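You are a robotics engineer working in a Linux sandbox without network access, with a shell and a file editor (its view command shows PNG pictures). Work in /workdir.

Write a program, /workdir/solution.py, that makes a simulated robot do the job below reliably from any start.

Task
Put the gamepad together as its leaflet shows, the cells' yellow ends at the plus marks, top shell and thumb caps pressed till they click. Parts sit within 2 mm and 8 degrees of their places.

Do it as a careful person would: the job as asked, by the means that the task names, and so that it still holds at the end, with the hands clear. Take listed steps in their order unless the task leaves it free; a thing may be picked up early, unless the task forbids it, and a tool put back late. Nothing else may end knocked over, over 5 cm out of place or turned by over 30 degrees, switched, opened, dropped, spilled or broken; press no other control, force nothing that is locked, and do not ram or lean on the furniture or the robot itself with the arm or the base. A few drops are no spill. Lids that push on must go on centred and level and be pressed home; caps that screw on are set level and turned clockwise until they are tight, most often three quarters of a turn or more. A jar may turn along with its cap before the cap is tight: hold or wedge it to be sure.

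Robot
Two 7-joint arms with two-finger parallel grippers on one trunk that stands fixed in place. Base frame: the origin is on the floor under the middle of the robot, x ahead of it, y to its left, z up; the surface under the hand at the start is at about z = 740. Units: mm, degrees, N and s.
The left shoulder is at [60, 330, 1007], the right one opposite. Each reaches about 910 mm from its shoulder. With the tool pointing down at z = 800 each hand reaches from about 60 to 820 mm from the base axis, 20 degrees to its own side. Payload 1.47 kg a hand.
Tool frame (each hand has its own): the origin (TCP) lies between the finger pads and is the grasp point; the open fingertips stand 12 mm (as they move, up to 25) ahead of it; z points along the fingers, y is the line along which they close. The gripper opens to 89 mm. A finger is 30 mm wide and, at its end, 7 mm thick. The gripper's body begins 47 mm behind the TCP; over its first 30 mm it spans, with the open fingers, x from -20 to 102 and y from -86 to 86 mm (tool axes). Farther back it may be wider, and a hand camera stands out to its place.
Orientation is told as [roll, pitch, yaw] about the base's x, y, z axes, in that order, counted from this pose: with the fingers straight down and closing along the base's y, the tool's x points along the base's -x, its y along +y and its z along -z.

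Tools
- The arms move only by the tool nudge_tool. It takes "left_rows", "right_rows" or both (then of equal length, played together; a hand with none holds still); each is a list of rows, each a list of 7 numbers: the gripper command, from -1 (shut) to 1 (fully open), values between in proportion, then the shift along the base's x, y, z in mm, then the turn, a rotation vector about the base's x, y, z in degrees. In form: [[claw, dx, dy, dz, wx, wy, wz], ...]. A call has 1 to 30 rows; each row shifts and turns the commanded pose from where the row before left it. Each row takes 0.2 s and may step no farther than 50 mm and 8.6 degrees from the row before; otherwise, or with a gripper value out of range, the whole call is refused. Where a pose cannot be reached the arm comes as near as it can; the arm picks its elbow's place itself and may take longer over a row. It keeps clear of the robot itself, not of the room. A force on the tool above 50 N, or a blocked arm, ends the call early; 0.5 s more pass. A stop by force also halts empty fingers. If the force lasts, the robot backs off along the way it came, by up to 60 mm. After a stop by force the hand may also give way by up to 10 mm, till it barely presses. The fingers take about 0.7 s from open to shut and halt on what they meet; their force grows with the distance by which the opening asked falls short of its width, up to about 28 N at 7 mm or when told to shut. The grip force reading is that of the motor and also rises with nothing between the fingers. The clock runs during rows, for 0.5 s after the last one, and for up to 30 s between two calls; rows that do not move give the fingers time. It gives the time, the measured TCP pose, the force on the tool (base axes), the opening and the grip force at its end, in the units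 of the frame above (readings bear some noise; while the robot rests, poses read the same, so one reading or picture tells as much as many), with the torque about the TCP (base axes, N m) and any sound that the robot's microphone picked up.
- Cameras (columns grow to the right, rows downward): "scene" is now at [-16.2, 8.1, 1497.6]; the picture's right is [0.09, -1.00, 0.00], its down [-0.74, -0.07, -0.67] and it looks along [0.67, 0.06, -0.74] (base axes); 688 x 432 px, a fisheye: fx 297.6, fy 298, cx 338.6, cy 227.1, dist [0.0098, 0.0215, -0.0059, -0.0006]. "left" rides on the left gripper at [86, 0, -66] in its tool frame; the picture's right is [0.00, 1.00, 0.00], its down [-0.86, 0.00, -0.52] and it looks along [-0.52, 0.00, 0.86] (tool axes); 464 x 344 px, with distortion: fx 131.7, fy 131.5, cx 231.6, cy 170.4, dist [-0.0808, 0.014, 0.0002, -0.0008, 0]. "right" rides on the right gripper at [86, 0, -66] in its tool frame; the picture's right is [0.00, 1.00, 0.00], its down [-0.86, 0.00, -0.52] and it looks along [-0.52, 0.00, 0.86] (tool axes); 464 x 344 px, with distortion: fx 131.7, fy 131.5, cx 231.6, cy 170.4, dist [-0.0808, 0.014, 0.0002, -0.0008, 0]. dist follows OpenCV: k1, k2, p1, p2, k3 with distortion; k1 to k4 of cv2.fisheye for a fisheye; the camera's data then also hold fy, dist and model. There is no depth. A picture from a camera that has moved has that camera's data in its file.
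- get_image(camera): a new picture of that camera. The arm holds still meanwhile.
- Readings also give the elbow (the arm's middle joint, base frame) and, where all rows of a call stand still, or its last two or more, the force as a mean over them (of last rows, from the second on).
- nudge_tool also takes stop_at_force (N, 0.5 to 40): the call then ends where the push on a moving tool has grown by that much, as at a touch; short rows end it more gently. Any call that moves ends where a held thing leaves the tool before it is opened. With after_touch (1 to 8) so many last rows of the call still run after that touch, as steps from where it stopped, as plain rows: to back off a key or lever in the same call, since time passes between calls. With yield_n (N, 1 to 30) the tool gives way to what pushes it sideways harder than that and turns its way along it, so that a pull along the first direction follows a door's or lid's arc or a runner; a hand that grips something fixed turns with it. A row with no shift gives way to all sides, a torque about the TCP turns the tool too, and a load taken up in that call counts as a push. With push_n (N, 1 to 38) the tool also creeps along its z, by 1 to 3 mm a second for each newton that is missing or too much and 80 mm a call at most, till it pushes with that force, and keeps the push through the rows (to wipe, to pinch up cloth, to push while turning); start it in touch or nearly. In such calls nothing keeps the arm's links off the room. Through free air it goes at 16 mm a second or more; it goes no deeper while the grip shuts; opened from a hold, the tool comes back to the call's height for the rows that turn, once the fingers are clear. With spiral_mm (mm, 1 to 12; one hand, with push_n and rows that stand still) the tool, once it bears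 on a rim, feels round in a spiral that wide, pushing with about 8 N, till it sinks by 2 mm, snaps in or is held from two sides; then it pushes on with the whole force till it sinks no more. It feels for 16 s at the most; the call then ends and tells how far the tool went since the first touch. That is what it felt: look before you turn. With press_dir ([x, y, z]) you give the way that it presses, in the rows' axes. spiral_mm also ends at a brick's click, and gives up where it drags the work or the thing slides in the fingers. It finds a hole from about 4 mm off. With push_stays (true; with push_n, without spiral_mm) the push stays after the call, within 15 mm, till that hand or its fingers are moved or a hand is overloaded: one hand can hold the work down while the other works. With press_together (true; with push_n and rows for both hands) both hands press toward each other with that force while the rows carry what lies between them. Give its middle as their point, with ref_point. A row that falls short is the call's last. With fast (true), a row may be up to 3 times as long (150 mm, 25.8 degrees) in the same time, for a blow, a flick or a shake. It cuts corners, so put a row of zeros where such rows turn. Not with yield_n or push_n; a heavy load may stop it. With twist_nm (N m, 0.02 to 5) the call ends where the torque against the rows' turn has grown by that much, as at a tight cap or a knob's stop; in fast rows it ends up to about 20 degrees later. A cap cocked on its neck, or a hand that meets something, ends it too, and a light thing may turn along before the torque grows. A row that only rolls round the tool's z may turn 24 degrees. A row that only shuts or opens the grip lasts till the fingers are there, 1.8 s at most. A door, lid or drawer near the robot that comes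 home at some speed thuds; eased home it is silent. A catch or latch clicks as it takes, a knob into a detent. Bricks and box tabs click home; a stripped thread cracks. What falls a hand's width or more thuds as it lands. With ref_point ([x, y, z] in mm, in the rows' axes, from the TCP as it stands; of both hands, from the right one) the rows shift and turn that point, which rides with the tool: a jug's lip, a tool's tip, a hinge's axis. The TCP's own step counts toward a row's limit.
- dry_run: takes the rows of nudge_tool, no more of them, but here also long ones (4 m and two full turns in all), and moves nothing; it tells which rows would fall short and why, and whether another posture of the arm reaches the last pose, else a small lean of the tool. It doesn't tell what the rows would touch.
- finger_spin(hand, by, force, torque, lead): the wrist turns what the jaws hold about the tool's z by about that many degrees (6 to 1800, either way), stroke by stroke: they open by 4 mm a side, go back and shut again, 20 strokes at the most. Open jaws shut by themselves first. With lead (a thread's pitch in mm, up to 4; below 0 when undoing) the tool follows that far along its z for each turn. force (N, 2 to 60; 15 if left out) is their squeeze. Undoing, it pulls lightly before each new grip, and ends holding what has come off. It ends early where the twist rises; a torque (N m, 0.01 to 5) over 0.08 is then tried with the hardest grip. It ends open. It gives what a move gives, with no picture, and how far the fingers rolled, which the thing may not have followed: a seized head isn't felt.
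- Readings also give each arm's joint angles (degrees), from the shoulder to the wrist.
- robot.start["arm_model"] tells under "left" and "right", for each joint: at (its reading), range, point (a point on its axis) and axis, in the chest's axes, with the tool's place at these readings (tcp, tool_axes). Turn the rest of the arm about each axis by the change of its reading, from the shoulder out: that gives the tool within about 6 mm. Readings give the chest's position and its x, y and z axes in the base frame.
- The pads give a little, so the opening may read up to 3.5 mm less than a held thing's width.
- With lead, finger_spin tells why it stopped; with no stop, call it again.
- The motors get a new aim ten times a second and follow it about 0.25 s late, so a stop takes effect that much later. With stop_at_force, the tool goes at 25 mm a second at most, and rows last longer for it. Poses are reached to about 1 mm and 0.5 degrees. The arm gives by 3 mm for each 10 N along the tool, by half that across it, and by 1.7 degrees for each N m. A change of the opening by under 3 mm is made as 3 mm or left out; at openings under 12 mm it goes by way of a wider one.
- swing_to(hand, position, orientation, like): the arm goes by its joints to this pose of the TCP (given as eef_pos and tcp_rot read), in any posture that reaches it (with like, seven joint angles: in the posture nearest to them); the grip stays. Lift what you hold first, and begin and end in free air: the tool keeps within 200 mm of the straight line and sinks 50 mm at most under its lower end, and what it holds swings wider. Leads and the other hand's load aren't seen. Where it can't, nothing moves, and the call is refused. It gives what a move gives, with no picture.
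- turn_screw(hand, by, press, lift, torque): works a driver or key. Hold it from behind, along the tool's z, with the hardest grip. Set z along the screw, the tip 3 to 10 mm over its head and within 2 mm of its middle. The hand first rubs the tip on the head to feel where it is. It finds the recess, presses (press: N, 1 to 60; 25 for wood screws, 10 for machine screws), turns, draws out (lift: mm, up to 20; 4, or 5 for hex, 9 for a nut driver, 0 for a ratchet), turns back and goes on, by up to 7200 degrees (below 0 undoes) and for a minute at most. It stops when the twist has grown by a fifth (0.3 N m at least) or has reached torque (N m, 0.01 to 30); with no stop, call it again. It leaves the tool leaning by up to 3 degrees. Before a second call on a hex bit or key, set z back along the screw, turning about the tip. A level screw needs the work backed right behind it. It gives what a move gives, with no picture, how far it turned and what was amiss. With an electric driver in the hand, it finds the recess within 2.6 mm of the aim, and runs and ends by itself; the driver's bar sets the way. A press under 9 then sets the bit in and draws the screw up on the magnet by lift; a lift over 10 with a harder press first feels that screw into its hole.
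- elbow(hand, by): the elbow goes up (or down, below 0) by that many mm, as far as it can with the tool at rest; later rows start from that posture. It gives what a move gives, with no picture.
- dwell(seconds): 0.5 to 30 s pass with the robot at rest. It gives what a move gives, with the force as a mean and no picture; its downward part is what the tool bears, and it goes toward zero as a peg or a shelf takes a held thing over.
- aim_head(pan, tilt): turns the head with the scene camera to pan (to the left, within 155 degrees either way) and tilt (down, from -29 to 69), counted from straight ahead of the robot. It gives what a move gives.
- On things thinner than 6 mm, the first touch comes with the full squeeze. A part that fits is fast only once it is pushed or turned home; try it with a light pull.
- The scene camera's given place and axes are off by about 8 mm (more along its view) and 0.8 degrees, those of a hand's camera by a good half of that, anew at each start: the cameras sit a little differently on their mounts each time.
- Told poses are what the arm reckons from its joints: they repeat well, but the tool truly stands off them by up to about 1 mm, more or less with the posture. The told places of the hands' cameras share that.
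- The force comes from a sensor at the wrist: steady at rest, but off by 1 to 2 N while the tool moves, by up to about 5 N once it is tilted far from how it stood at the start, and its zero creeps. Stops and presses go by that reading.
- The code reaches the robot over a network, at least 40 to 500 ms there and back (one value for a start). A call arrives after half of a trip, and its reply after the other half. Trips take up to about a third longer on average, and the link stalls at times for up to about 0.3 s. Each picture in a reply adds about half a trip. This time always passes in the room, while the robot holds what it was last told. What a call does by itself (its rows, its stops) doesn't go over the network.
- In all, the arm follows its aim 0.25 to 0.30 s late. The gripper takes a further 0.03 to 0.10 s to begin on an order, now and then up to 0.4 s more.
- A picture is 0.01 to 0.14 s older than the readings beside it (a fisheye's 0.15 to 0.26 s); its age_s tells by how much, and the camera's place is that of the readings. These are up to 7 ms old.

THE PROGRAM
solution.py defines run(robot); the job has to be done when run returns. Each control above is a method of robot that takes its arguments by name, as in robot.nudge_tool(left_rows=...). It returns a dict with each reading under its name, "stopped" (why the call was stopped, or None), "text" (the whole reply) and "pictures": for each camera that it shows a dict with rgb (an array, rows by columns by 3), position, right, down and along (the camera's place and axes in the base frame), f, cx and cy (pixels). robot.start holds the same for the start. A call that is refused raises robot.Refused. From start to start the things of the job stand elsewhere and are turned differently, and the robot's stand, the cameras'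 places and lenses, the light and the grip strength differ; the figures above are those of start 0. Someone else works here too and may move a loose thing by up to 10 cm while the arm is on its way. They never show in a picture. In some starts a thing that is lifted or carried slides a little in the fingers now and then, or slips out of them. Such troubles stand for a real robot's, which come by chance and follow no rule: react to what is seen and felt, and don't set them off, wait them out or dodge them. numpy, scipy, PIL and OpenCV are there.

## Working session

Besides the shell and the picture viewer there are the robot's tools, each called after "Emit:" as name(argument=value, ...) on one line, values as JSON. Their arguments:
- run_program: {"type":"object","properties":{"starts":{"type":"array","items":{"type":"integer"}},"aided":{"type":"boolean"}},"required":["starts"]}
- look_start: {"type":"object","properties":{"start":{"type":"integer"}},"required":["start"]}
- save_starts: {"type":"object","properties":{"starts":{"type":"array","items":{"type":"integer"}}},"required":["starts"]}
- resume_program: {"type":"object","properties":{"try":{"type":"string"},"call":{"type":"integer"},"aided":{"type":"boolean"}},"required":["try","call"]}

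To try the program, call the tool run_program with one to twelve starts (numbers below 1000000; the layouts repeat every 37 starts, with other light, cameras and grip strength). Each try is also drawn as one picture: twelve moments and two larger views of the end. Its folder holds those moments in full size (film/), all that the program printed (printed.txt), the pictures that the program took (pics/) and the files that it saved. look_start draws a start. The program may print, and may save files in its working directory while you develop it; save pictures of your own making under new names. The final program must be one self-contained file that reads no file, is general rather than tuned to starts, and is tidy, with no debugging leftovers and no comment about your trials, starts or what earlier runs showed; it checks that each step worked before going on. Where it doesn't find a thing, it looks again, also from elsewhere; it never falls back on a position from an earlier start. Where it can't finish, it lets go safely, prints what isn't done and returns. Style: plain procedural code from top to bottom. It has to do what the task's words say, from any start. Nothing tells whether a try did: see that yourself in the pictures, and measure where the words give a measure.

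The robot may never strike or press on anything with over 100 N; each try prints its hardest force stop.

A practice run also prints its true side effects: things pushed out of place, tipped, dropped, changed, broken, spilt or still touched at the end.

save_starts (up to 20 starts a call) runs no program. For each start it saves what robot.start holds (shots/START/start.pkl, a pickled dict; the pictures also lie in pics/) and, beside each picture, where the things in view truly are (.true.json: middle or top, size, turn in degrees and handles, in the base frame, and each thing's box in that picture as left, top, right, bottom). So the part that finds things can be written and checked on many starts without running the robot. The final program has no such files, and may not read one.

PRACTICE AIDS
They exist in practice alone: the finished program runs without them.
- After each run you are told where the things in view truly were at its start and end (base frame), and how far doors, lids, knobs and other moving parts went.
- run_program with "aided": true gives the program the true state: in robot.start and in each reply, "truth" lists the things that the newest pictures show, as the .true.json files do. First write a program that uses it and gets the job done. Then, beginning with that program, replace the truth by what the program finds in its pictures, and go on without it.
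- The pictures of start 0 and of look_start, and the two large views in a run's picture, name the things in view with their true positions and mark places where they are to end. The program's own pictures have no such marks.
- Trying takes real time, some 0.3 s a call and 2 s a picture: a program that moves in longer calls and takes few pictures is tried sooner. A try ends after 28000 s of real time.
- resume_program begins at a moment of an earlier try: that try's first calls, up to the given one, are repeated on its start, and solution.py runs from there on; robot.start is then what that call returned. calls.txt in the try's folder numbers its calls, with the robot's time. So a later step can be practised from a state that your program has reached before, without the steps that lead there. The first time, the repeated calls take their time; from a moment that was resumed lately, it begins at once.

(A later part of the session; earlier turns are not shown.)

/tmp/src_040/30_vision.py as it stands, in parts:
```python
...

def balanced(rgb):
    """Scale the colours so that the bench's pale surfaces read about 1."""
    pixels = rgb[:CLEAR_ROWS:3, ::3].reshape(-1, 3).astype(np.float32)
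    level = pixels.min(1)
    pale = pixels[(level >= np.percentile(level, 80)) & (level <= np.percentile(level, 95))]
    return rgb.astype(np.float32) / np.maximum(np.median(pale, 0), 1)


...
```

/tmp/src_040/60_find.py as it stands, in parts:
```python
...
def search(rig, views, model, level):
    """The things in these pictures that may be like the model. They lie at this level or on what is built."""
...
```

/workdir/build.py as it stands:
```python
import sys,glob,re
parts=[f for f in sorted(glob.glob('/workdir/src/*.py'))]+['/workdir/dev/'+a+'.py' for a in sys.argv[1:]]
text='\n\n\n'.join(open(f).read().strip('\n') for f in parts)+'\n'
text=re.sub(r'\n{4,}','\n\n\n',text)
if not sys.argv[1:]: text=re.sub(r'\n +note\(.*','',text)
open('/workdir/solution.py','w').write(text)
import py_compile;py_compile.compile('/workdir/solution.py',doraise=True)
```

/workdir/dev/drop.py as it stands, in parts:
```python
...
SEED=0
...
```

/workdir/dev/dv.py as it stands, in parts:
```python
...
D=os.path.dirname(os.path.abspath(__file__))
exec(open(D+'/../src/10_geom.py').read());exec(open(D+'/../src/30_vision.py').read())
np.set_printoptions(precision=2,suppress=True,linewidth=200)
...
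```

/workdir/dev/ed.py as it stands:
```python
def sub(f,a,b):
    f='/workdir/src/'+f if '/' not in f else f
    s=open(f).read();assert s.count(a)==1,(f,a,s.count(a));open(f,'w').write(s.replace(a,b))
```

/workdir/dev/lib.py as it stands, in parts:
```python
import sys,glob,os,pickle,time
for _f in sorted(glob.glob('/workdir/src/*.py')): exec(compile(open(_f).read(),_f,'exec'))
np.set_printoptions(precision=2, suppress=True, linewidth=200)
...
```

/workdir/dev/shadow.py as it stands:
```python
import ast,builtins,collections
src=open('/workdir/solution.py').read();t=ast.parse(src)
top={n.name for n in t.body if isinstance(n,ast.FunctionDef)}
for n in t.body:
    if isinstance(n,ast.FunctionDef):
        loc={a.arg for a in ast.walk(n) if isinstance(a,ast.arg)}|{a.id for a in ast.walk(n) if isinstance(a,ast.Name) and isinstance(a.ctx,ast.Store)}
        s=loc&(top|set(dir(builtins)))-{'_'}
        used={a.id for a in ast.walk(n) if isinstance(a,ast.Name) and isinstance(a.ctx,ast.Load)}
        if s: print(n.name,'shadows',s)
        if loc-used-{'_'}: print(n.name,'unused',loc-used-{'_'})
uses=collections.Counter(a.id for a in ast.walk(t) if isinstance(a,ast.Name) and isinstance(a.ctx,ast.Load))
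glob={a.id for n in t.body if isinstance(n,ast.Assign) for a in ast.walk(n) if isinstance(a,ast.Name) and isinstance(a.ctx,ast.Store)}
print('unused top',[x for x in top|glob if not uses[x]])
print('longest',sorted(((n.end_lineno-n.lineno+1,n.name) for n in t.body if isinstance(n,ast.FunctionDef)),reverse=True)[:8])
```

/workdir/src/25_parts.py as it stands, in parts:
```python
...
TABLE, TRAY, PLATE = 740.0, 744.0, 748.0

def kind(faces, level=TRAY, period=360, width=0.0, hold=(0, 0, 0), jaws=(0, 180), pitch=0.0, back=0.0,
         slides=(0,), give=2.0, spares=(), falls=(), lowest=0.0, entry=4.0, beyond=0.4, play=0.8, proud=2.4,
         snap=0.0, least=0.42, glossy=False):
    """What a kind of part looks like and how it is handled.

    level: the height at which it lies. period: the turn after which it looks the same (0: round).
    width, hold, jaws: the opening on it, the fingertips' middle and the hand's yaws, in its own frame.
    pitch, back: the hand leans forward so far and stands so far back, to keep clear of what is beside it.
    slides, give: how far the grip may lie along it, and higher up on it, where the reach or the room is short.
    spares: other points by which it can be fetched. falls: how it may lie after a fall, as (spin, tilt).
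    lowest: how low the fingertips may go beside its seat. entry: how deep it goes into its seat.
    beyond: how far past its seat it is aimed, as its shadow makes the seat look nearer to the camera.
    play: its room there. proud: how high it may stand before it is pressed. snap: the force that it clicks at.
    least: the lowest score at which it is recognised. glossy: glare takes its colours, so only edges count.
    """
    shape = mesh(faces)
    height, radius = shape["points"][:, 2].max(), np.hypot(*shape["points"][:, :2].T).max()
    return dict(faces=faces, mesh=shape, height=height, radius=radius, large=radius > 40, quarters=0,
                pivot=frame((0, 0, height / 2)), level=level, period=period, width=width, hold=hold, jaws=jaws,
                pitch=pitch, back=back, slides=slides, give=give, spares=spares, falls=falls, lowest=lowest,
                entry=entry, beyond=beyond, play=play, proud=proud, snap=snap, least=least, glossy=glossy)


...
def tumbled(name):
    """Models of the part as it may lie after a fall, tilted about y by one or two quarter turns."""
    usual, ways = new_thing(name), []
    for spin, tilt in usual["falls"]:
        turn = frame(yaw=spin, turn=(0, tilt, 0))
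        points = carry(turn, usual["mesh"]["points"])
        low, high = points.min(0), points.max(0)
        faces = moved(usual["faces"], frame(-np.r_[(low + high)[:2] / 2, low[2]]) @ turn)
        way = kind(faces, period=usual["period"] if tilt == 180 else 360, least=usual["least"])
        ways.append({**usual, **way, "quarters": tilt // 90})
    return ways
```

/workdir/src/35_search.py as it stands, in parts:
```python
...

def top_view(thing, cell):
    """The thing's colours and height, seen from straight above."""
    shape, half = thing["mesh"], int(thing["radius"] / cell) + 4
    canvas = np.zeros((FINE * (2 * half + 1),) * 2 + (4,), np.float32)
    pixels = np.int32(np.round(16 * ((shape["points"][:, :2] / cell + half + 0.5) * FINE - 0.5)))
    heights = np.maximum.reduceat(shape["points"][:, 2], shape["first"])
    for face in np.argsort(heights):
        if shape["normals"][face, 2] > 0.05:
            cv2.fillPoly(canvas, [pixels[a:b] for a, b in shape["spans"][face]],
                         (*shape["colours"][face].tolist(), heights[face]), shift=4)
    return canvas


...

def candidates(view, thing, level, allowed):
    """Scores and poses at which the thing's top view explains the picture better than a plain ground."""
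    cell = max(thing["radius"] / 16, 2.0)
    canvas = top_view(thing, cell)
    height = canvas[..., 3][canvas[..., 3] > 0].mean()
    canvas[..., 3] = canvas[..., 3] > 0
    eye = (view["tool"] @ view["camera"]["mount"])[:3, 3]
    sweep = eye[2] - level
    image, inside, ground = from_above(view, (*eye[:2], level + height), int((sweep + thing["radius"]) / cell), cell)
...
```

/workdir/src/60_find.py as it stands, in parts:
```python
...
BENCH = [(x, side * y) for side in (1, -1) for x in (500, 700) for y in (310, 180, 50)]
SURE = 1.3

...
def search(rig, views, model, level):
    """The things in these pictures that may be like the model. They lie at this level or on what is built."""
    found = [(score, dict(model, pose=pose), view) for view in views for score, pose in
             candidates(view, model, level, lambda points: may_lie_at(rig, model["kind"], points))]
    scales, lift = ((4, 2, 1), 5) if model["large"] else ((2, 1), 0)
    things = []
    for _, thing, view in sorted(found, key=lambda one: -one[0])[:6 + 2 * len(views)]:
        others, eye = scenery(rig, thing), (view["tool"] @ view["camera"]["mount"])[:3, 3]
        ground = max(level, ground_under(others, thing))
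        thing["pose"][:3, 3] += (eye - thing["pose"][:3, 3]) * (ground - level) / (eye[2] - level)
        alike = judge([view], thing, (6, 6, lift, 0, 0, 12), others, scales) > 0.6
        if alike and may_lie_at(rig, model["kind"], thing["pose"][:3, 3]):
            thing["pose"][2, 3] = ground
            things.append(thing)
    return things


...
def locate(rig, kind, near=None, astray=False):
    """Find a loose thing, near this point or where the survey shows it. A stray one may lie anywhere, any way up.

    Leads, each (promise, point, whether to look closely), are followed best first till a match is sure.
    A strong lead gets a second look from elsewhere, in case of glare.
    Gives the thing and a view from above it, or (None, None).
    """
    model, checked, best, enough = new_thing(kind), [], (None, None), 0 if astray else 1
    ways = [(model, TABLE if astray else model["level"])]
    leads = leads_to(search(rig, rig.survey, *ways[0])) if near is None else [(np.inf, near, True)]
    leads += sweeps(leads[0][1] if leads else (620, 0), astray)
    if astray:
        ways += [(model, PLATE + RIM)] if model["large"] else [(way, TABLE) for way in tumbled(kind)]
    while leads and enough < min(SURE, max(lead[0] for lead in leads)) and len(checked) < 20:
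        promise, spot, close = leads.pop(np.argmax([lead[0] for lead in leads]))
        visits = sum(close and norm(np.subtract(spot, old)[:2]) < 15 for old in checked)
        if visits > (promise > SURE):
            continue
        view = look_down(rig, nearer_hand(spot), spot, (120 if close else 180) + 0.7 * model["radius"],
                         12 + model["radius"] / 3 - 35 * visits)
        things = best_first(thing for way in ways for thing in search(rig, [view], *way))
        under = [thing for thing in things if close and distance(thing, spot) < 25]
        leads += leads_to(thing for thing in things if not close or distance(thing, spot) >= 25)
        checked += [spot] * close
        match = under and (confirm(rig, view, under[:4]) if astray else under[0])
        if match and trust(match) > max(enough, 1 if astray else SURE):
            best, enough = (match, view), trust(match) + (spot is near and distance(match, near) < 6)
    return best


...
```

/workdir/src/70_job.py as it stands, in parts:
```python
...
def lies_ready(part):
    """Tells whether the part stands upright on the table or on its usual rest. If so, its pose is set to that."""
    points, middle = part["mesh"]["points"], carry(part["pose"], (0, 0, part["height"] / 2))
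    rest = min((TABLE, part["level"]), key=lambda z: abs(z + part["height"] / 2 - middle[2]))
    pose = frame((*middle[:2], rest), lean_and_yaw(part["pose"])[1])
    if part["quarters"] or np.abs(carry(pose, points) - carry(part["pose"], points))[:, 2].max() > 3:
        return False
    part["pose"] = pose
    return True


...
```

```bash
cd /workdir && python3 - <<'E'
import re
exec(open('dev/ed.py').read())
def within(f,name,a,b):
    f='/workdir/src/'+f;s=open(f).read()
    m=re.search(r'^def %s\(.*?(?=^\S|\Z)'%name,s,re.S|re.M);m=re.search(r'^def %s\(.*?(?=\n\n\n|\Z)'%name,s,re.S|re.M)
    body=m.group(0);new=re.sub(a,b,body);assert new!=body,(name,a)
    open(f,'w').write(s.replace(body,new))
p='/workdir/src/25_parts.py';s=open(p).read()
s=s.replace('def kind(faces, level=TRAY,','def spec(faces, rest=TRAY,').replace(': kind(',': spec(').replace('way = kind(','way = spec(')
s=s.replace('level: the height at which it lies.','rest: the height at which it lies.').replace('level=level,','rest=rest,')
open(p,'w').write(s)
for f in ('60_find.py','70_job.py'):
    p='/workdir/src/'+f;s=open(p).read();print(f,s.count('["level"]'));open(p,'w').write(s.replace('["level"]','["rest"]'))
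within('30_vision.py','balanced',r'\blevel\b','dimmest')
within('30_vision.py','fit',r'\bscenery\b','others')
within('35_search.py','top_view',r'\bheights\b','tops')
within('35_search.py','candidates',r'\blevel\b','rest')
within('60_find.py','search',r'\blevel\b(?! or on)','rest')
within('60_find.py','search',r'\blift\b','depth')
sub('60_find.py','They lie at this level or on what is built.','They rest at this height or on what is built.')
sub('60_find.py','SURE = 1.3','MID_BENCH = (620, 0)\nSURE = 1.3')
sub('60_find.py','else (620, 0), astray','else MID_BENCH, astray')
E
python3 build.py && python3 dev/shadow.py; awk 'length>120' solution.py; diff -r /tmp/src_040 src; grep -n "'level'\|\"level\"\|scenery=" dev/hooks.py dev/lib.py dev/res.py dev/drop.py
```

```text
60_find.py 2
70_job.py 1
unused top ['run']
longest [(44, 'draw'), (36, 'compare'), (34, 'candidates'), (33, 'put_in'), (33, 'calibrate'), (31, 'plan_fetch'), (30, 'fit'), (28, 'locate')]
diff -r /tmp/src_040/25_parts.py src/25_parts.py
8c8
< def kind(faces, level=TRAY, period=360, width=0.0, hold=(0, 0, 0), jaws=(0, 180), pitch=0.0, back=0.0,
---
> def spec(faces, rest=TRAY, period=360, width=0.0, hold=(0, 0, 0), jaws=(0, 180), pitch=0.0, back=0.0,
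13c13
<     level: the height at which it lies. period: the turn after which it looks the same (0: round).
---
>     rest: the height at which it lies. period: the turn after which it looks the same (0: round).
26c26
<                 pivot=frame((0, 0, height / 2)), level=level, period=period, width=width, hold=hold, jaws=jaws,
---
>                 pivot=frame((0, 0, height / 2)), rest=rest, period=period, width=width, hold=hold, jaws=jaws,
33,35c33,35
<     "fixture": kind(fixture_faces(), PLATE),
<     "lower shell": kind(lower_shell_faces(), PLATE, least=0.32),
<     "speaker": kind(speaker_faces(), period=0, width=18, hold=(0, 2, 1.2), jaws=(90, 270),
---
>     "fixture": spec(fixture_faces(), PLATE),
>     "lower shell": spec(lower_shell_faces(), PLATE, least=0.32),
>     "speaker": spec(speaker_faces(), period=0, width=18, hold=(0, 2, 1.2), jaws=(90, 270),
37c37
<     "motor": kind(motor_faces(), width=20, hold=(0, 0, 6.5), falls=[*ANY_SIDE, (90, 141)], lowest=12.6, entry=6,
---
>     "motor": spec(motor_faces(), width=20, hold=(0, 0, 6.5), falls=[*ANY_SIDE, (90, 141)], lowest=12.6, entry=6,
39,40c39,40
<     "cell": kind(cell_faces(), width=10.4, hold=(0, 0, 1.7), pitch=15, back=7, entry=8),
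<     "board": kind(board_faces(), 752, width=49.5, hold=(0, 0, -3.5), slides=(0, -10, 10, -19, 19), give=3,
---
>     "cell": spec(cell_faces(), width=10.4, hold=(0, 0, 1.7), pitch=15, back=7, entry=8),
>     "board": spec(board_faces(), 752, width=49.5, hold=(0, 0, -3.5), slides=(0, -10, 10, -19, 19), give=3,
42,43c42,43
<     "stick module": kind(stick_faces(), width=18, hold=(0, 0.6, 5.5), falls=ANY_SIDE, beyond=1, least=0.36),
<     "direction pad": kind(direction_pad_faces(), period=90, width=22.5, hold=(0, 0, 7), falls=[(0, 96), (0, 180)],
---
>     "stick module": spec(stick_faces(), width=18, hold=(0, 0.6, 5.5), falls=ANY_SIDE, beyond=1, least=0.36),
>     "direction pad": spec(direction_pad_faces(), period=90, width=22.5, hold=(0, 0, 7), falls=[(0, 96), (0, 180)],
45c45
<     "menu strip": kind(menu_strip_faces(), period=180, width=6, hold=(0, 0, 7), falls=[(90, 96)], beyond=1,
---
>     "menu strip": spec(menu_strip_faces(), period=180, width=6, hold=(0, 0, 7), falls=[(90, 96)], beyond=1,
47c47
<     "button pad": kind(button_pad_faces(), width=20, hold=(0, 0, 8), jaws=(45, 135, 225, 315),
---
>     "button pad": spec(button_pad_faces(), width=20, hold=(0, 0, 8), jaws=(45, 135, 225, 315),
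49c49
<     "top shell": kind(top_shell_faces(), TABLE, width=59, hold=(0, 15, 7), slides=(0, -10, 10), give=10,
---
>     "top shell": spec(top_shell_faces(), TABLE, width=59, hold=(0, 15, 7), slides=(0, -10, 10), give=10,
51c51
<     "thumb cap": kind(thumb_cap_faces(), period=0, width=18, hold=(0, 0, 7), falls=[(0, 90), (0, 180)],
---
>     "thumb cap": spec(thumb_cap_faces(), period=0, width=18, hold=(0, 0, 7), falls=[(0, 90), (0, 180)],
87c87
<         way = kind(faces, period=usual["period"] if tilt == 180 else 360, least=usual["least"])
---
>         way = spec(faces, period=usual["period"] if tilt == 180 else 360, least=usual["least"])
diff -r /tmp/src_040/30_vision.py src/30_vision.py
38,39c38,39
<     level = pixels.min(1)
<     pale = pixels[(level >= np.percentile(level, 80)) & (level <= np.percentile(level, 95))]
---
>     dimmest = pixels.min(1)
>     pale = pixels[(dimmest >= np.percentile(dimmest, 80)) & (dimmest <= np.percentile(dimmest, 95))]
188c188
< def fit(views, loose, scenery=(), scales=(2, 1), mount=None):
---
> def fit(views, loose, others=(), scales=(2, 1), mount=None):
194c194
<     bodies = [body for body, _ in loose] + list(scenery)
---
>     bodies = [body for body, _ in loose] + list(others)
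diff -r /tmp/src_040/35_search.py src/35_search.py
26,27c26,27
<     heights = np.maximum.reduceat(shape["points"][:, 2], shape["first"])
<     for face in np.argsort(heights):
---
>     tops = np.maximum.reduceat(shape["points"][:, 2], shape["first"])
>     for face in np.argsort(tops):
30c30
<                          (*shape["colours"][face].tolist(), heights[face]), shift=4)
---
>                          (*shape["colours"][face].tolist(), tops[face]), shift=4)
45c45
< def candidates(view, thing, level, allowed):
---
> def candidates(view, thing, rest, allowed):
52,53c52,53
<     sweep = eye[2] - level
<     image, inside, ground = from_above(view, (*eye[:2], level + height), int((sweep + thing["radius"]) / cell), cell)
---
>     sweep = eye[2] - rest
>     image, inside, ground = from_above(view, (*eye[:2], rest + height), int((sweep + thing["radius"]) / cell), cell)
74c74
<         found.append((scores.max(), frame((*ground[row, column, :2], level), yaws[turn])))
---
>         found.append((scores.max(), frame((*ground[row, column, :2], rest), yaws[turn])))
diff -r /tmp/src_040/60_find.py src/60_find.py
6a7
> MID_BENCH = (620, 0)
39,40c40,41
< def search(rig, views, model, level):
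<     """The things in these pictures that may be like the model. They lie at this level or on what is built."""
---
> def search(rig, views, model, rest):
>     """The things in these pictures that may be like the model. They rest at this height or on what is built."""
42,43c43,44
<              candidates(view, model, level, lambda points: may_lie_at(rig, model["kind"], points))]
<     scales, lift = ((4, 2, 1), 5) if model["large"] else ((2, 1), 0)
---
>              candidates(view, model, rest, lambda points: may_lie_at(rig, model["kind"], points))]
>     scales, depth = ((4, 2, 1), 5) if model["large"] else ((2, 1), 0)
47,49c48,50
<         ground = max(level, ground_under(others, thing))
<         thing["pose"][:3, 3] += (eye - thing["pose"][:3, 3]) * (ground - level) / (eye[2] - level)
<         alike = judge([view], thing, (6, 6, lift, 0, 0, 12), others, scales) > 0.6
---
>         ground = max(rest, ground_under(others, thing))
>         thing["pose"][:3, 3] += (eye - thing["pose"][:3, 3]) * (ground - rest) / (eye[2] - rest)
>         alike = judge([view], thing, (6, 6, depth, 0, 0, 12), others, scales) > 0.6
63c64
<     others = [thing for kind in loose for thing in search(rig, [view], new_thing(kind), KINDS[kind]["level"])]
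---
>     others = [thing for kind in loose for thing in search(rig, [view], new_thing(kind), KINDS[kind]["rest"])]
100c101
<     ways = [(model, TABLE if astray else model["level"])]
---
>     ways = [(model, TABLE if astray else model["rest"])]
102c103
<     leads += sweeps(leads[0][1] if leads else (620, 0), astray)
---
>     leads += sweeps(leads[0][1] if leads else MID_BENCH, astray)
diff -r /tmp/src_040/70_job.py src/70_job.py
249c249
<     rest = min((TABLE, part["level"]), key=lambda z: abs(z + part["height"] / 2 - middle[2]))
---
>     rest = min((TABLE, part["rest"]), key=lambda z: abs(z + part["height"] / 2 - middle[2]))
dev/hooks.py:11:def fit(views,loose,scenery=(),scales=(2,1),mount=None):
dev/hooks.py:16:    rec=dict(views=[_pv(v) for v in views],loose=[(pk(b),s) for b,s in loose],scenery=[pk(b) for b in scenery],k=k)
```

```bash
cd /workdir && cat dev/drop.py dev/sd.py
ls runs | awk -F_ '{print $1}' | uniq -c | tail -14
```

```text
# ================= practice: let parts fall on the way, to exercise the recovery
ATTEMPTS=10
_RNG=[None];_LEFT=[0];_ARM=[0];_send=send;_carry_over=carry_over;_put_in2=put_in
DROP={'speaker':.5,'motor':.4,'cell':.4,'board':.5,'stick module':.4,'direction pad':.5,'menu strip':.5,'button pad':.5,'top shell':.5,'thumb cap':.4}
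def carry_over(rig,hand,part,pose,height):
    if _LEFT[0] and height!=10 and holding(rig,hand,part): _ARM[0]=2;_LEFT[0]-=1
    return _carry_over(rig,hand,part,pose,height)
_BEGAN=[1e99]
def send(rig,hand,rows,**o):
    if _time.time()-_BEGAN[0]>600 and rig.claw[hand]>0: _BEGAN[0]=1e99;raise TimeoutError
    if _ARM[0]!=2: return _send(rig,hand,rows,**o)
    _ARM[0]=0;n=min(len(rows),30);k=int(_RNG[0].integers(3,n+1));w=(opening(rig,hand)+8)/44.5-1
    order(rig,'nudge_tool',**{hand+'_rows':[[w if i>=k-3 else -1.,*map(float,r)] for i,r in enumerate(rows[:k])]})
    note('   NOTE let fall',k,'of',n,P(hand_pose(rig,hand)));_send(rig,hand,[[0]*6]);return 'fell'
def put_in(rig,kind,host,place):
    if _RNG[0] is None: _RNG[0]=np.random.default_rng(int(abs(rig.robot.start['left_eef_pos'][0])*10)+SEED)
    if kind not in DROP: return dict(new_thing(kind,shifted(host['pose']@place,x=-400,z=-30)))
    _LEFT[0]=int(DROP[kind]+_RNG[0].random());_ARM[0]=0
    _BEGAN[0]=_time.time()
    try: r=_put_in2(rig,kind,host,place)
    except TimeoutError: r=None;note('FAILED by time')
    _BEGAN[0]=1e99
    if r is None and kind not in('board','top shell'):
        move(rig,rig.working,rise(rig,rig.working,850));return new_thing(kind,host['pose']@place)
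    return r
SEED=0

DROP={'board':2,'top shell':1}
# usage: sd.py runprefix : recoveries, compactly
import sys,glob,re
for run in [r for a in sys.argv[1:] for r in sorted(glob.glob(f'/workdir/runs/{a}*'))]:
    t=open(run+'/log.txt').read();print('==',run.split('/')[-1])
    for blk in t.split('STEP ')[1:]:
        L=[l.strip() for l in blk.split('\n')];name,call=re.match(r'(.*) call (\d+)',L[0]).groups();o=[];looks=set()
        if not any(l.startswith(('NOTE let','FAILED','SEATED','NOTE rej')) for l in L): continue
        for l in L[1:]:
            if l.startswith('SEARCH'): looks.add(l.split('[')[1]);continue
            n=len(o)
            if l.startswith('TOUCH'): o.append('t'+l.split()[-2])
            elif l.startswith('PROBE'): o.append('p'+l.split()[1])
            elif l.startswith('NOTE let'): o.append('FALL('+l.split('[')[1].split('|')[0].strip()+')')
            elif l.startswith(('FAILED','NOTE')): o.append(re.sub(r'\s+',' ',l.replace('NOTE ','')))
            elif l.startswith('CONFIRM'): o.append('<'+l[8:]+'>')
            elif l.startswith('TRUE'): o.append('{'+re.sub(r'\.0|,| yaw|\[|\]','',l[5:]).replace(' tilt ','/').split(' z ')[0]+'}')
            elif l.startswith('SEATED False'): o.append('NOLIFT')
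            elif l.startswith('SEATED True False'): o.append('NOSEAT')
            elif 'left the tool' in l: o.append('DROP')
            elif 'passed its limit' in l: o.append('KNOCK')
            if len(o)>n and len(looks)>2: o.insert(-1,f'({len(looks)} looks)')
            if len(o)>n: looks=set()
        print(f' {name} c{call}:',' '.join(o)[:900])
      4 027
      6 028
      4 029
      3 030
      3 031
      6 032
      1 033
      1 034
      6 035
      9 036
     10 037
     12 038
     12 039
     12 040
```

```bash
cd /workdir && sed -i '$d' dev/drop.py && cat >> dev/drop.py <<'E'
DROP={'speaker':.7,'motor':.4,'cell':.3,'board':0,'stick module':.35,'direction pad':.4,'menu strip':.4,'button pad':.4,'top shell':0,'thumb cap':.35};SEED=7
E
tail -4 dev/drop.py; python3 build.py hooks drop
```

```text
    return r
SEED=0

DROP={'speaker':.7,'motor':.4,'cell':.3,'board':0,'stick module':.35,'direction pad':.4,'menu strip':.4,'button pad':.4,'top shell':0,'thumb cap':.35};SEED=7
```

Emit:
run_program(starts=[145,146,147,148,149,150], aided=true)

```text
start 145: the program ran to its end; ended at 1049 s after 499 calls; force stops 0; side effects: none; picture: runs/041_start145/film.png
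truly, at the start (base frame, mm): rumble motor middle [647.0, 302.0, 754.0], turned -83.0 degrees; battery cell middle [582.0, 268.0, 749.0], turned -83.0 degrees; rumble motor middle [653.0, 250.0, 754.0], turned -83.0 degrees; battery cell middle [543.0, 264.0, 749.0], turned -83.0 degrees; speaker middle [616.0, 272.0, 749.0], turned -83.0 degrees; gamepad board middle [749.0, 187.0, 755.0], turned -99.0 degrees; plug-in stick module middle [660.0, -91.0, 756.0], turned -94.0 degrees; plug-in stick module middle [657.0, -145.0, 756.0], turned -94.0 degrees; direction pad middle [539.0, -82.0, 754.0], turned -94.0 degrees; button pad middle [535.0, -136.0, 755.0], turned -94.0 degrees; menu key strip middle [597.0, -113.0, 754.0], turned -94.0 degrees; top shell middle [740.0, 37.0, 751.0], turned 171.0 degrees; red thumb cap middle [724.0, -96.0, 751.0], turned -94.0 degrees; red thumb cap middle [721.0, -148.0, 751.0], turned -94.0 degrees; inner parts tray middle [594.0, 270.0, 744.0], turned -83.0 degrees; green plug middle [541.0, -225.0, 746.0], turned -180.0 degrees
truly, at the end (base frame, mm): gamepad board middle [597.0, 80.0, 766.0], turned -90.0 degrees; plug-in stick module middle [586.0, 62.0, 776.0], turned -90.0 degrees; plug-in stick module middle [586.0, 100.0, 776.0], turned -90.0 degrees; direction pad middle [605.0, 130.0, 775.0], turned -90.0 degrees; button pad middle [605.0, 32.0, 775.0], turned -90.0 degrees; menu key strip middle [613.0, 81.0, 774.0], turned -89.0 degrees; top shell middle [581.0, 80.0, 771.0], turned -90.0 degrees; red thumb cap middle [586.0, 63.0, 788.0], turned -94.0 degrees; green plug middle [541.0, -225.0, 746.0], turned -180.0 degrees; inner parts tray middle [594.0, 270.0, 744.0], turned -83.0 degrees; yellow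 plug middle [584.0, -225.0, 746.0], turned -180.0 degrees; red plug middle [627.0, -225.0, 746.0], turned -180.0 degrees; blue plug middle [670.0, -225.0, 746.0], turned -180.0 degrees; lower shell middle [581.0, 80.0, 758.0], turned -90.0 degrees; keys tray middle [631.0, -116.0, 744.0], turned -94.0 degrees; stick jig middle [788.0, -332.0, 785.0], turned -90.0 degrees
The gamepad is together.

start 146: the program ran to its end; ended at 1704 s after 740 calls; force stops 0; side effects: none; picture: runs/041_start146/film.png
truly, at the start (base frame, mm): rumble motor middle [640.0, 136.0, 754.0], turned -106.0 degrees; battery cell middle [567.0, 129.0, 749.0], turned -106.0 degrees; rumble motor middle [626.0, 85.0, 754.0], turned -106.0 degrees; battery cell middle [529.0, 140.0, 749.0], turned -106.0 degrees; speaker middle [600.0, 120.0, 749.0], turned -106.0 degrees; gamepad board middle [745.0, 130.0, 755.0], turned -111.0 degrees; plug-in stick module middle [657.0, -223.0, 756.0], turned -91.0 degrees; plug-in stick module middle [655.0, -277.0, 756.0], turned -91.0 degrees; direction pad middle [535.0, -220.0, 754.0], turned -91.0 degrees; button pad middle [533.0, -274.0, 755.0], turned -91.0 degrees; menu key strip middle [594.0, -248.0, 754.0], turned -91.0 degrees; top shell middle [716.0, -66.0, 751.0], turned -99.0 degrees; red thumb cap middle [721.0, -226.0, 751.0], turned -91.0 degrees; red thumb cap middle [719.0, -278.0, 751.0], turned -91.0 degrees; inner parts tray middle [579.0, 126.0, 744.0], turned -106.0 degrees; lower shell middle [580.0, -70.0, 758.0], turned -90.0 degrees
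truly, at the end (base frame, mm): gamepad board middle [597.0, -70.0, 766.0], turned -90.0 degrees; direction pad middle [605.0, -21.0, 775.0], turned -90.0 degrees; top shell middle [581.0, -70.0, 771.0], turned -90.0 degrees; green plug middle [541.0, -375.0, 746.0], turned -180.0 degrees; yellow plug middle [584.0, -375.0, 746.0], turned -180.0 degrees; red plug middle [627.0, -375.0, 746.0], turned -180.0 degrees; keys tray middle [628.0, -249.0, 744.0], turned -91.0 degrees; blue plug middle [670.0, -375.0, 746.0], turned -180.0 degrees; inner parts tray middle [579.0, 126.0, 744.0], turned -106.0 degrees; lower shell middle [581.0, -70.0, 758.0], turned -90.0 degrees; stick jig middle [788.0, -482.0, 785.0], turned -90.0 degrees; board rest middle [744.0, 130.0, 746.0], turned -111.0 degrees
The gamepad is together.

start 147: the program ran to its end; ended at 1134 s after 559 calls; force stops 0; side effects: none; picture: runs/041_start147/film.png
truly, at the start (base frame, mm): rumble motor middle [637.0, 226.0, 754.0], turned -111.0 degrees; battery cell middle [564.0, 226.0, 749.0], turned -111.0 degrees; rumble motor middle [619.0, 177.0, 754.0], turned -111.0 degrees; battery cell middle [527.0, 240.0, 749.0], turned -111.0 degrees; speaker middle [596.0, 214.0, 749.0], turned -111.0 degrees; gamepad board middle [727.0, 244.0, 755.0], turned -83.0 degrees; plug-in stick module middle [683.0, -141.0, 756.0], turned -94.0 degrees; plug-in stick module middle [680.0, -194.0, 756.0], turned -94.0 degrees; direction pad middle [561.0, -132.0, 754.0], turned -94.0 degrees; button pad middle [558.0, -186.0, 755.0], turned -94.0 degrees; menu key strip middle [619.0, -163.0, 754.0], turned -94.0 degrees; top shell middle [721.0, 13.0, 751.0], turned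 -61.0 degrees; red thumb cap middle [747.0, -146.0, 751.0], turned -94.0 degrees; red thumb cap middle [743.0, -198.0, 751.0], turned -94.0 degrees; inner parts tray middle [576.0, 222.0, 744.0], turned -111.0 degrees; lower shell middle [580.0, 30.0, 758.0], turned -90.0 degrees
truly, at the end (base frame, mm): gamepad board middle [597.0, 30.0, 766.0], turned -90.0 degrees; plug-in stick module middle [586.0, 50.0, 776.0], turned -90.0 degrees; plug-in stick module middle [586.0, 12.0, 776.0], turned -90.0 degrees; direction pad middle [605.0, 80.0, 775.0], turned -90.0 degrees; button pad middle [605.0, -19.0, 775.0], turned -90.0 degrees; menu key strip middle [613.0, 31.0, 774.0], turned -90.0 degrees; top shell middle [581.0, 30.0, 771.0], turned -90.0 degrees; red thumb cap middle [586.0, 13.0, 788.0], turned -101.0 degrees; red thumb cap middle [586.0, 51.0, 788.0], turned -95.0 degrees; green plug middle [541.0, -275.0, 746.0], turned -180.0 degrees; yellow plug middle [584.0, -275.0, 746.0], turned -180.0 degrees; inner parts tray middle [576.0, 222.0, 744.0], turned -111.0 degrees; red plug middle [627.0, -275.0, 746.0], turned -180.0 degrees; blue plug middle [670.0, -275.0, 746.0], turned -180.0 degrees; keys tray middle [654.0, -166.0, 744.0], turned -94.0 degrees; board rest middle [727.0, 244.0, 746.0], turned -83.0 degrees
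The gamepad is together.

start 148: the program ran to its end; ended at 1872 s after 831 calls; force stops 0; side effects: none; picture: runs/041_start148/film.png
truly, at the start (base frame, mm): rumble motor middle [622.0, 146.0, 754.0], turned -88.0 degrees; battery cell middle [555.0, 117.0, 749.0], turned -88.0 degrees; rumble motor middle [624.0, 94.0, 754.0], turned -88.0 degrees; battery cell middle [515.0, 115.0, 749.0], turned -88.0 degrees; speaker middle [589.0, 118.0, 749.0], turned -88.0 degrees; gamepad board middle [720.0, 118.0, 755.0], turned -95.0 degrees; plug-in stick module middle [627.0, -235.0, 756.0], turned -93.0 degrees; plug-in stick module middle [625.0, -289.0, 756.0], turned -93.0 degrees; direction pad middle [506.0, -229.0, 754.0], turned -93.0 degrees; button pad middle [503.0, -283.0, 755.0], turned -93.0 degrees; menu key strip middle [564.0, -259.0, 754.0], turned -93.0 degrees; top shell middle [689.0, -76.0, 751.0], turned -110.0 degrees; red thumb cap middle [691.0, -240.0, 751.0], turned -93.0 degrees; red thumb cap middle [689.0, -291.0, 751.0], turned -93.0 degrees; green plug middle [491.0, -375.0, 746.0], turned -180.0 degrees; yellow plug middle [534.0, -375.0, 746.0], turned -180.0 degrees
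truly, at the end (base frame, mm): battery cell middle [539.0, -24.0, 756.0], turned -124.0 degrees; rumble motor middle [504.0, -12.0, 761.0], turned -90.0 degrees; gamepad board middle [547.0, -70.0, 766.0], turned -90.0 degrees; top shell middle [531.0, -70.0, 771.0], turned -90.0 degrees; green plug middle [491.0, -375.0, 746.0], turned -180.0 degrees; yellow plug middle [534.0, -375.0, 746.0], turned -180.0 degrees; red plug middle [577.0, -375.0, 746.0], turned -180.0 degrees; keys tray middle [598.0, -261.0, 744.0], turned -93.0 degrees; blue plug middle [620.0, -375.0, 746.0], turned -180.0 degrees; inner parts tray middle [567.0, 118.0, 744.0], turned -88.0 degrees; lower shell middle [531.0, -70.0, 758.0], turned -90.0 degrees; stick jig middle [734.0, -483.0, 785.0], turned -85.0 degrees; board rest middle [719.0, 118.0, 746.0], turned -95.0 degrees
The gamepad is together.

start 149: the program ran to its end; ended at 1057 s after 524 calls; force stops 0; side effects: none; picture: runs/041_start149/film.png
truly, at the start (base frame, mm): rumble motor middle [642.0, 125.0, 754.0], turned -89.0 degrees; battery cell middle [574.0, 97.0, 749.0], turned -89.0 degrees; rumble motor middle [643.0, 73.0, 754.0], turned -89.0 degrees; battery cell middle [534.0, 96.0, 749.0], turned -89.0 degrees; speaker middle [608.0, 98.0, 749.0], turned -89.0 degrees; gamepad board middle [755.0, 121.0, 755.0], turned -78.0 degrees; plug-in stick module middle [699.0, -221.0, 756.0], turned -89.0 degrees; plug-in stick module middle [700.0, -275.0, 756.0], turned -89.0 degrees; direction pad middle [577.0, -224.0, 754.0], turned -89.0 degrees; button pad middle [578.0, -278.0, 755.0], turned -89.0 degrees; menu key strip middle [637.0, -249.0, 754.0], turned -89.0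 degrees; top shell middle [735.0, -66.0, 751.0], turned -109.0 degrees; red thumb cap middle [764.0, -272.0, 751.0], turned -89.0 degrees; inner parts tray middle [586.0, 97.0, 744.0], turned -89.0 degrees; lower shell middle [580.0, -70.0, 758.0], turned -90.0 degrees; green plug middle [541.0, -375.0, 746.0], turned -180.0 degrees
truly, at the end (base frame, mm): rumble motor middle [555.0, -12.0, 761.0], turned -91.0 degrees; rumble motor middle [554.0, -126.0, 761.0], turned -91.0 degrees; gamepad board middle [597.0, -69.0, 766.0], turned -90.0 degrees; top shell middle [581.0, -69.0, 771.0], turned -90.0 degrees; green plug middle [541.0, -375.0, 746.0], turned -180.0 degrees; yellow plug middle [584.0, -375.0, 746.0], turned -180.0 degrees; red plug middle [627.0, -375.0, 746.0], turned -180.0 degrees; blue plug middle [670.0, -375.0, 746.0], turned -180.0 degrees; keys tray middle [671.0, -249.0, 744.0], turned -89.0 degrees; inner parts tray middle [586.0, 97.0, 744.0], turned -89.0 degrees; lower shell middle [581.0, -69.0, 758.0], turned -90.0 degrees; stick jig middle [788.0, -482.0, 785.0], turned -90.0 degrees; board rest middle [754.0, 121.0, 746.0], turned -78.0 degrees
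The gamepad is together.

start 150: the program ran to its end; ended at 1577 s after 766 calls; force stops 0; side effects: none; picture: runs/041_start150/film.png
truly, at the start (base frame, mm): rumble motor middle [618.0, 226.0, 754.0], turned -78.0 degrees; battery cell middle [557.0, 187.0, 749.0], turned -78.0 degrees; rumble motor middle [628.0, 175.0, 754.0], turned -78.0 degrees; battery cell middle [517.0, 178.0, 749.0], turned -78.0 degrees; speaker middle [590.0, 194.0, 749.0], turned -78.0 degrees; gamepad board middle [712.0, 176.0, 755.0], turned -90.0 degrees; plug-in stick module middle [645.0, -174.0, 756.0], turned -85.0 degrees; plug-in stick module middle [649.0, -228.0, 756.0], turned -85.0 degrees; direction pad middle [523.0, -184.0, 754.0], turned -85.0 degrees; button pad middle [527.0, -238.0, 755.0], turned -85.0 degrees; menu key strip middle [585.0, -206.0, 754.0], turned -85.0 degrees; top shell middle [673.0, -9.0, 751.0], turned -102.0 degrees; red thumb cap middle [709.0, -170.0, 751.0], turned -85.0 degrees; red thumb cap middle [713.0, -222.0, 751.0], turned -85.0 degrees; red plug middle [577.0, -325.0, 746.0], turned 180.0 degrees; yellow plug middle [534.0, -325.0, 746.0], turned 180.0 degrees
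truly, at the end (base frame, mm): rumble motor middle [504.0, 38.0, 761.0], turned -90.0 degrees; gamepad board middle [547.0, -19.0, 766.0], turned -90.0 degrees; plug-in stick module middle [536.0, -38.0, 776.0], turned -90.0 degrees; plug-in stick module middle [560.0, 7.0, 779.0], turned -89.0 degrees; direction pad middle [555.0, 31.0, 775.0], turned -90.0 degrees; button pad middle [555.0, -68.0, 775.0], turned -90.0 degrees; top shell middle [380.0, -20.0, 751.0], turned -90.0 degrees; red thumb cap middle [709.0, -170.0, 751.0], turned -85.0 degrees; red thumb cap middle [713.0, -222.0, 751.0], turned -85.0 degrees; green plug middle [491.0, -325.0, 746.0], turned 180.0 degrees; yellow plug middle [534.0, -325.0, 746.0], turned 180.0 degrees; red plug middle [577.0, -325.0, 746.0], turned 180.0 degrees; blue plug middle [620.0, -325.0, 746.0], turned 180.0 degrees; inner parts tray middle [568.0, 189.0, 744.0], turned -78.0 degrees; keys tray middle [619.0, -204.0, 744.0], turned -85.0 degrees; stick jig middle [738.0, -432.0, 785.0], turned -90.0 degrees
Not put in: top shell, left cap, right cap
```

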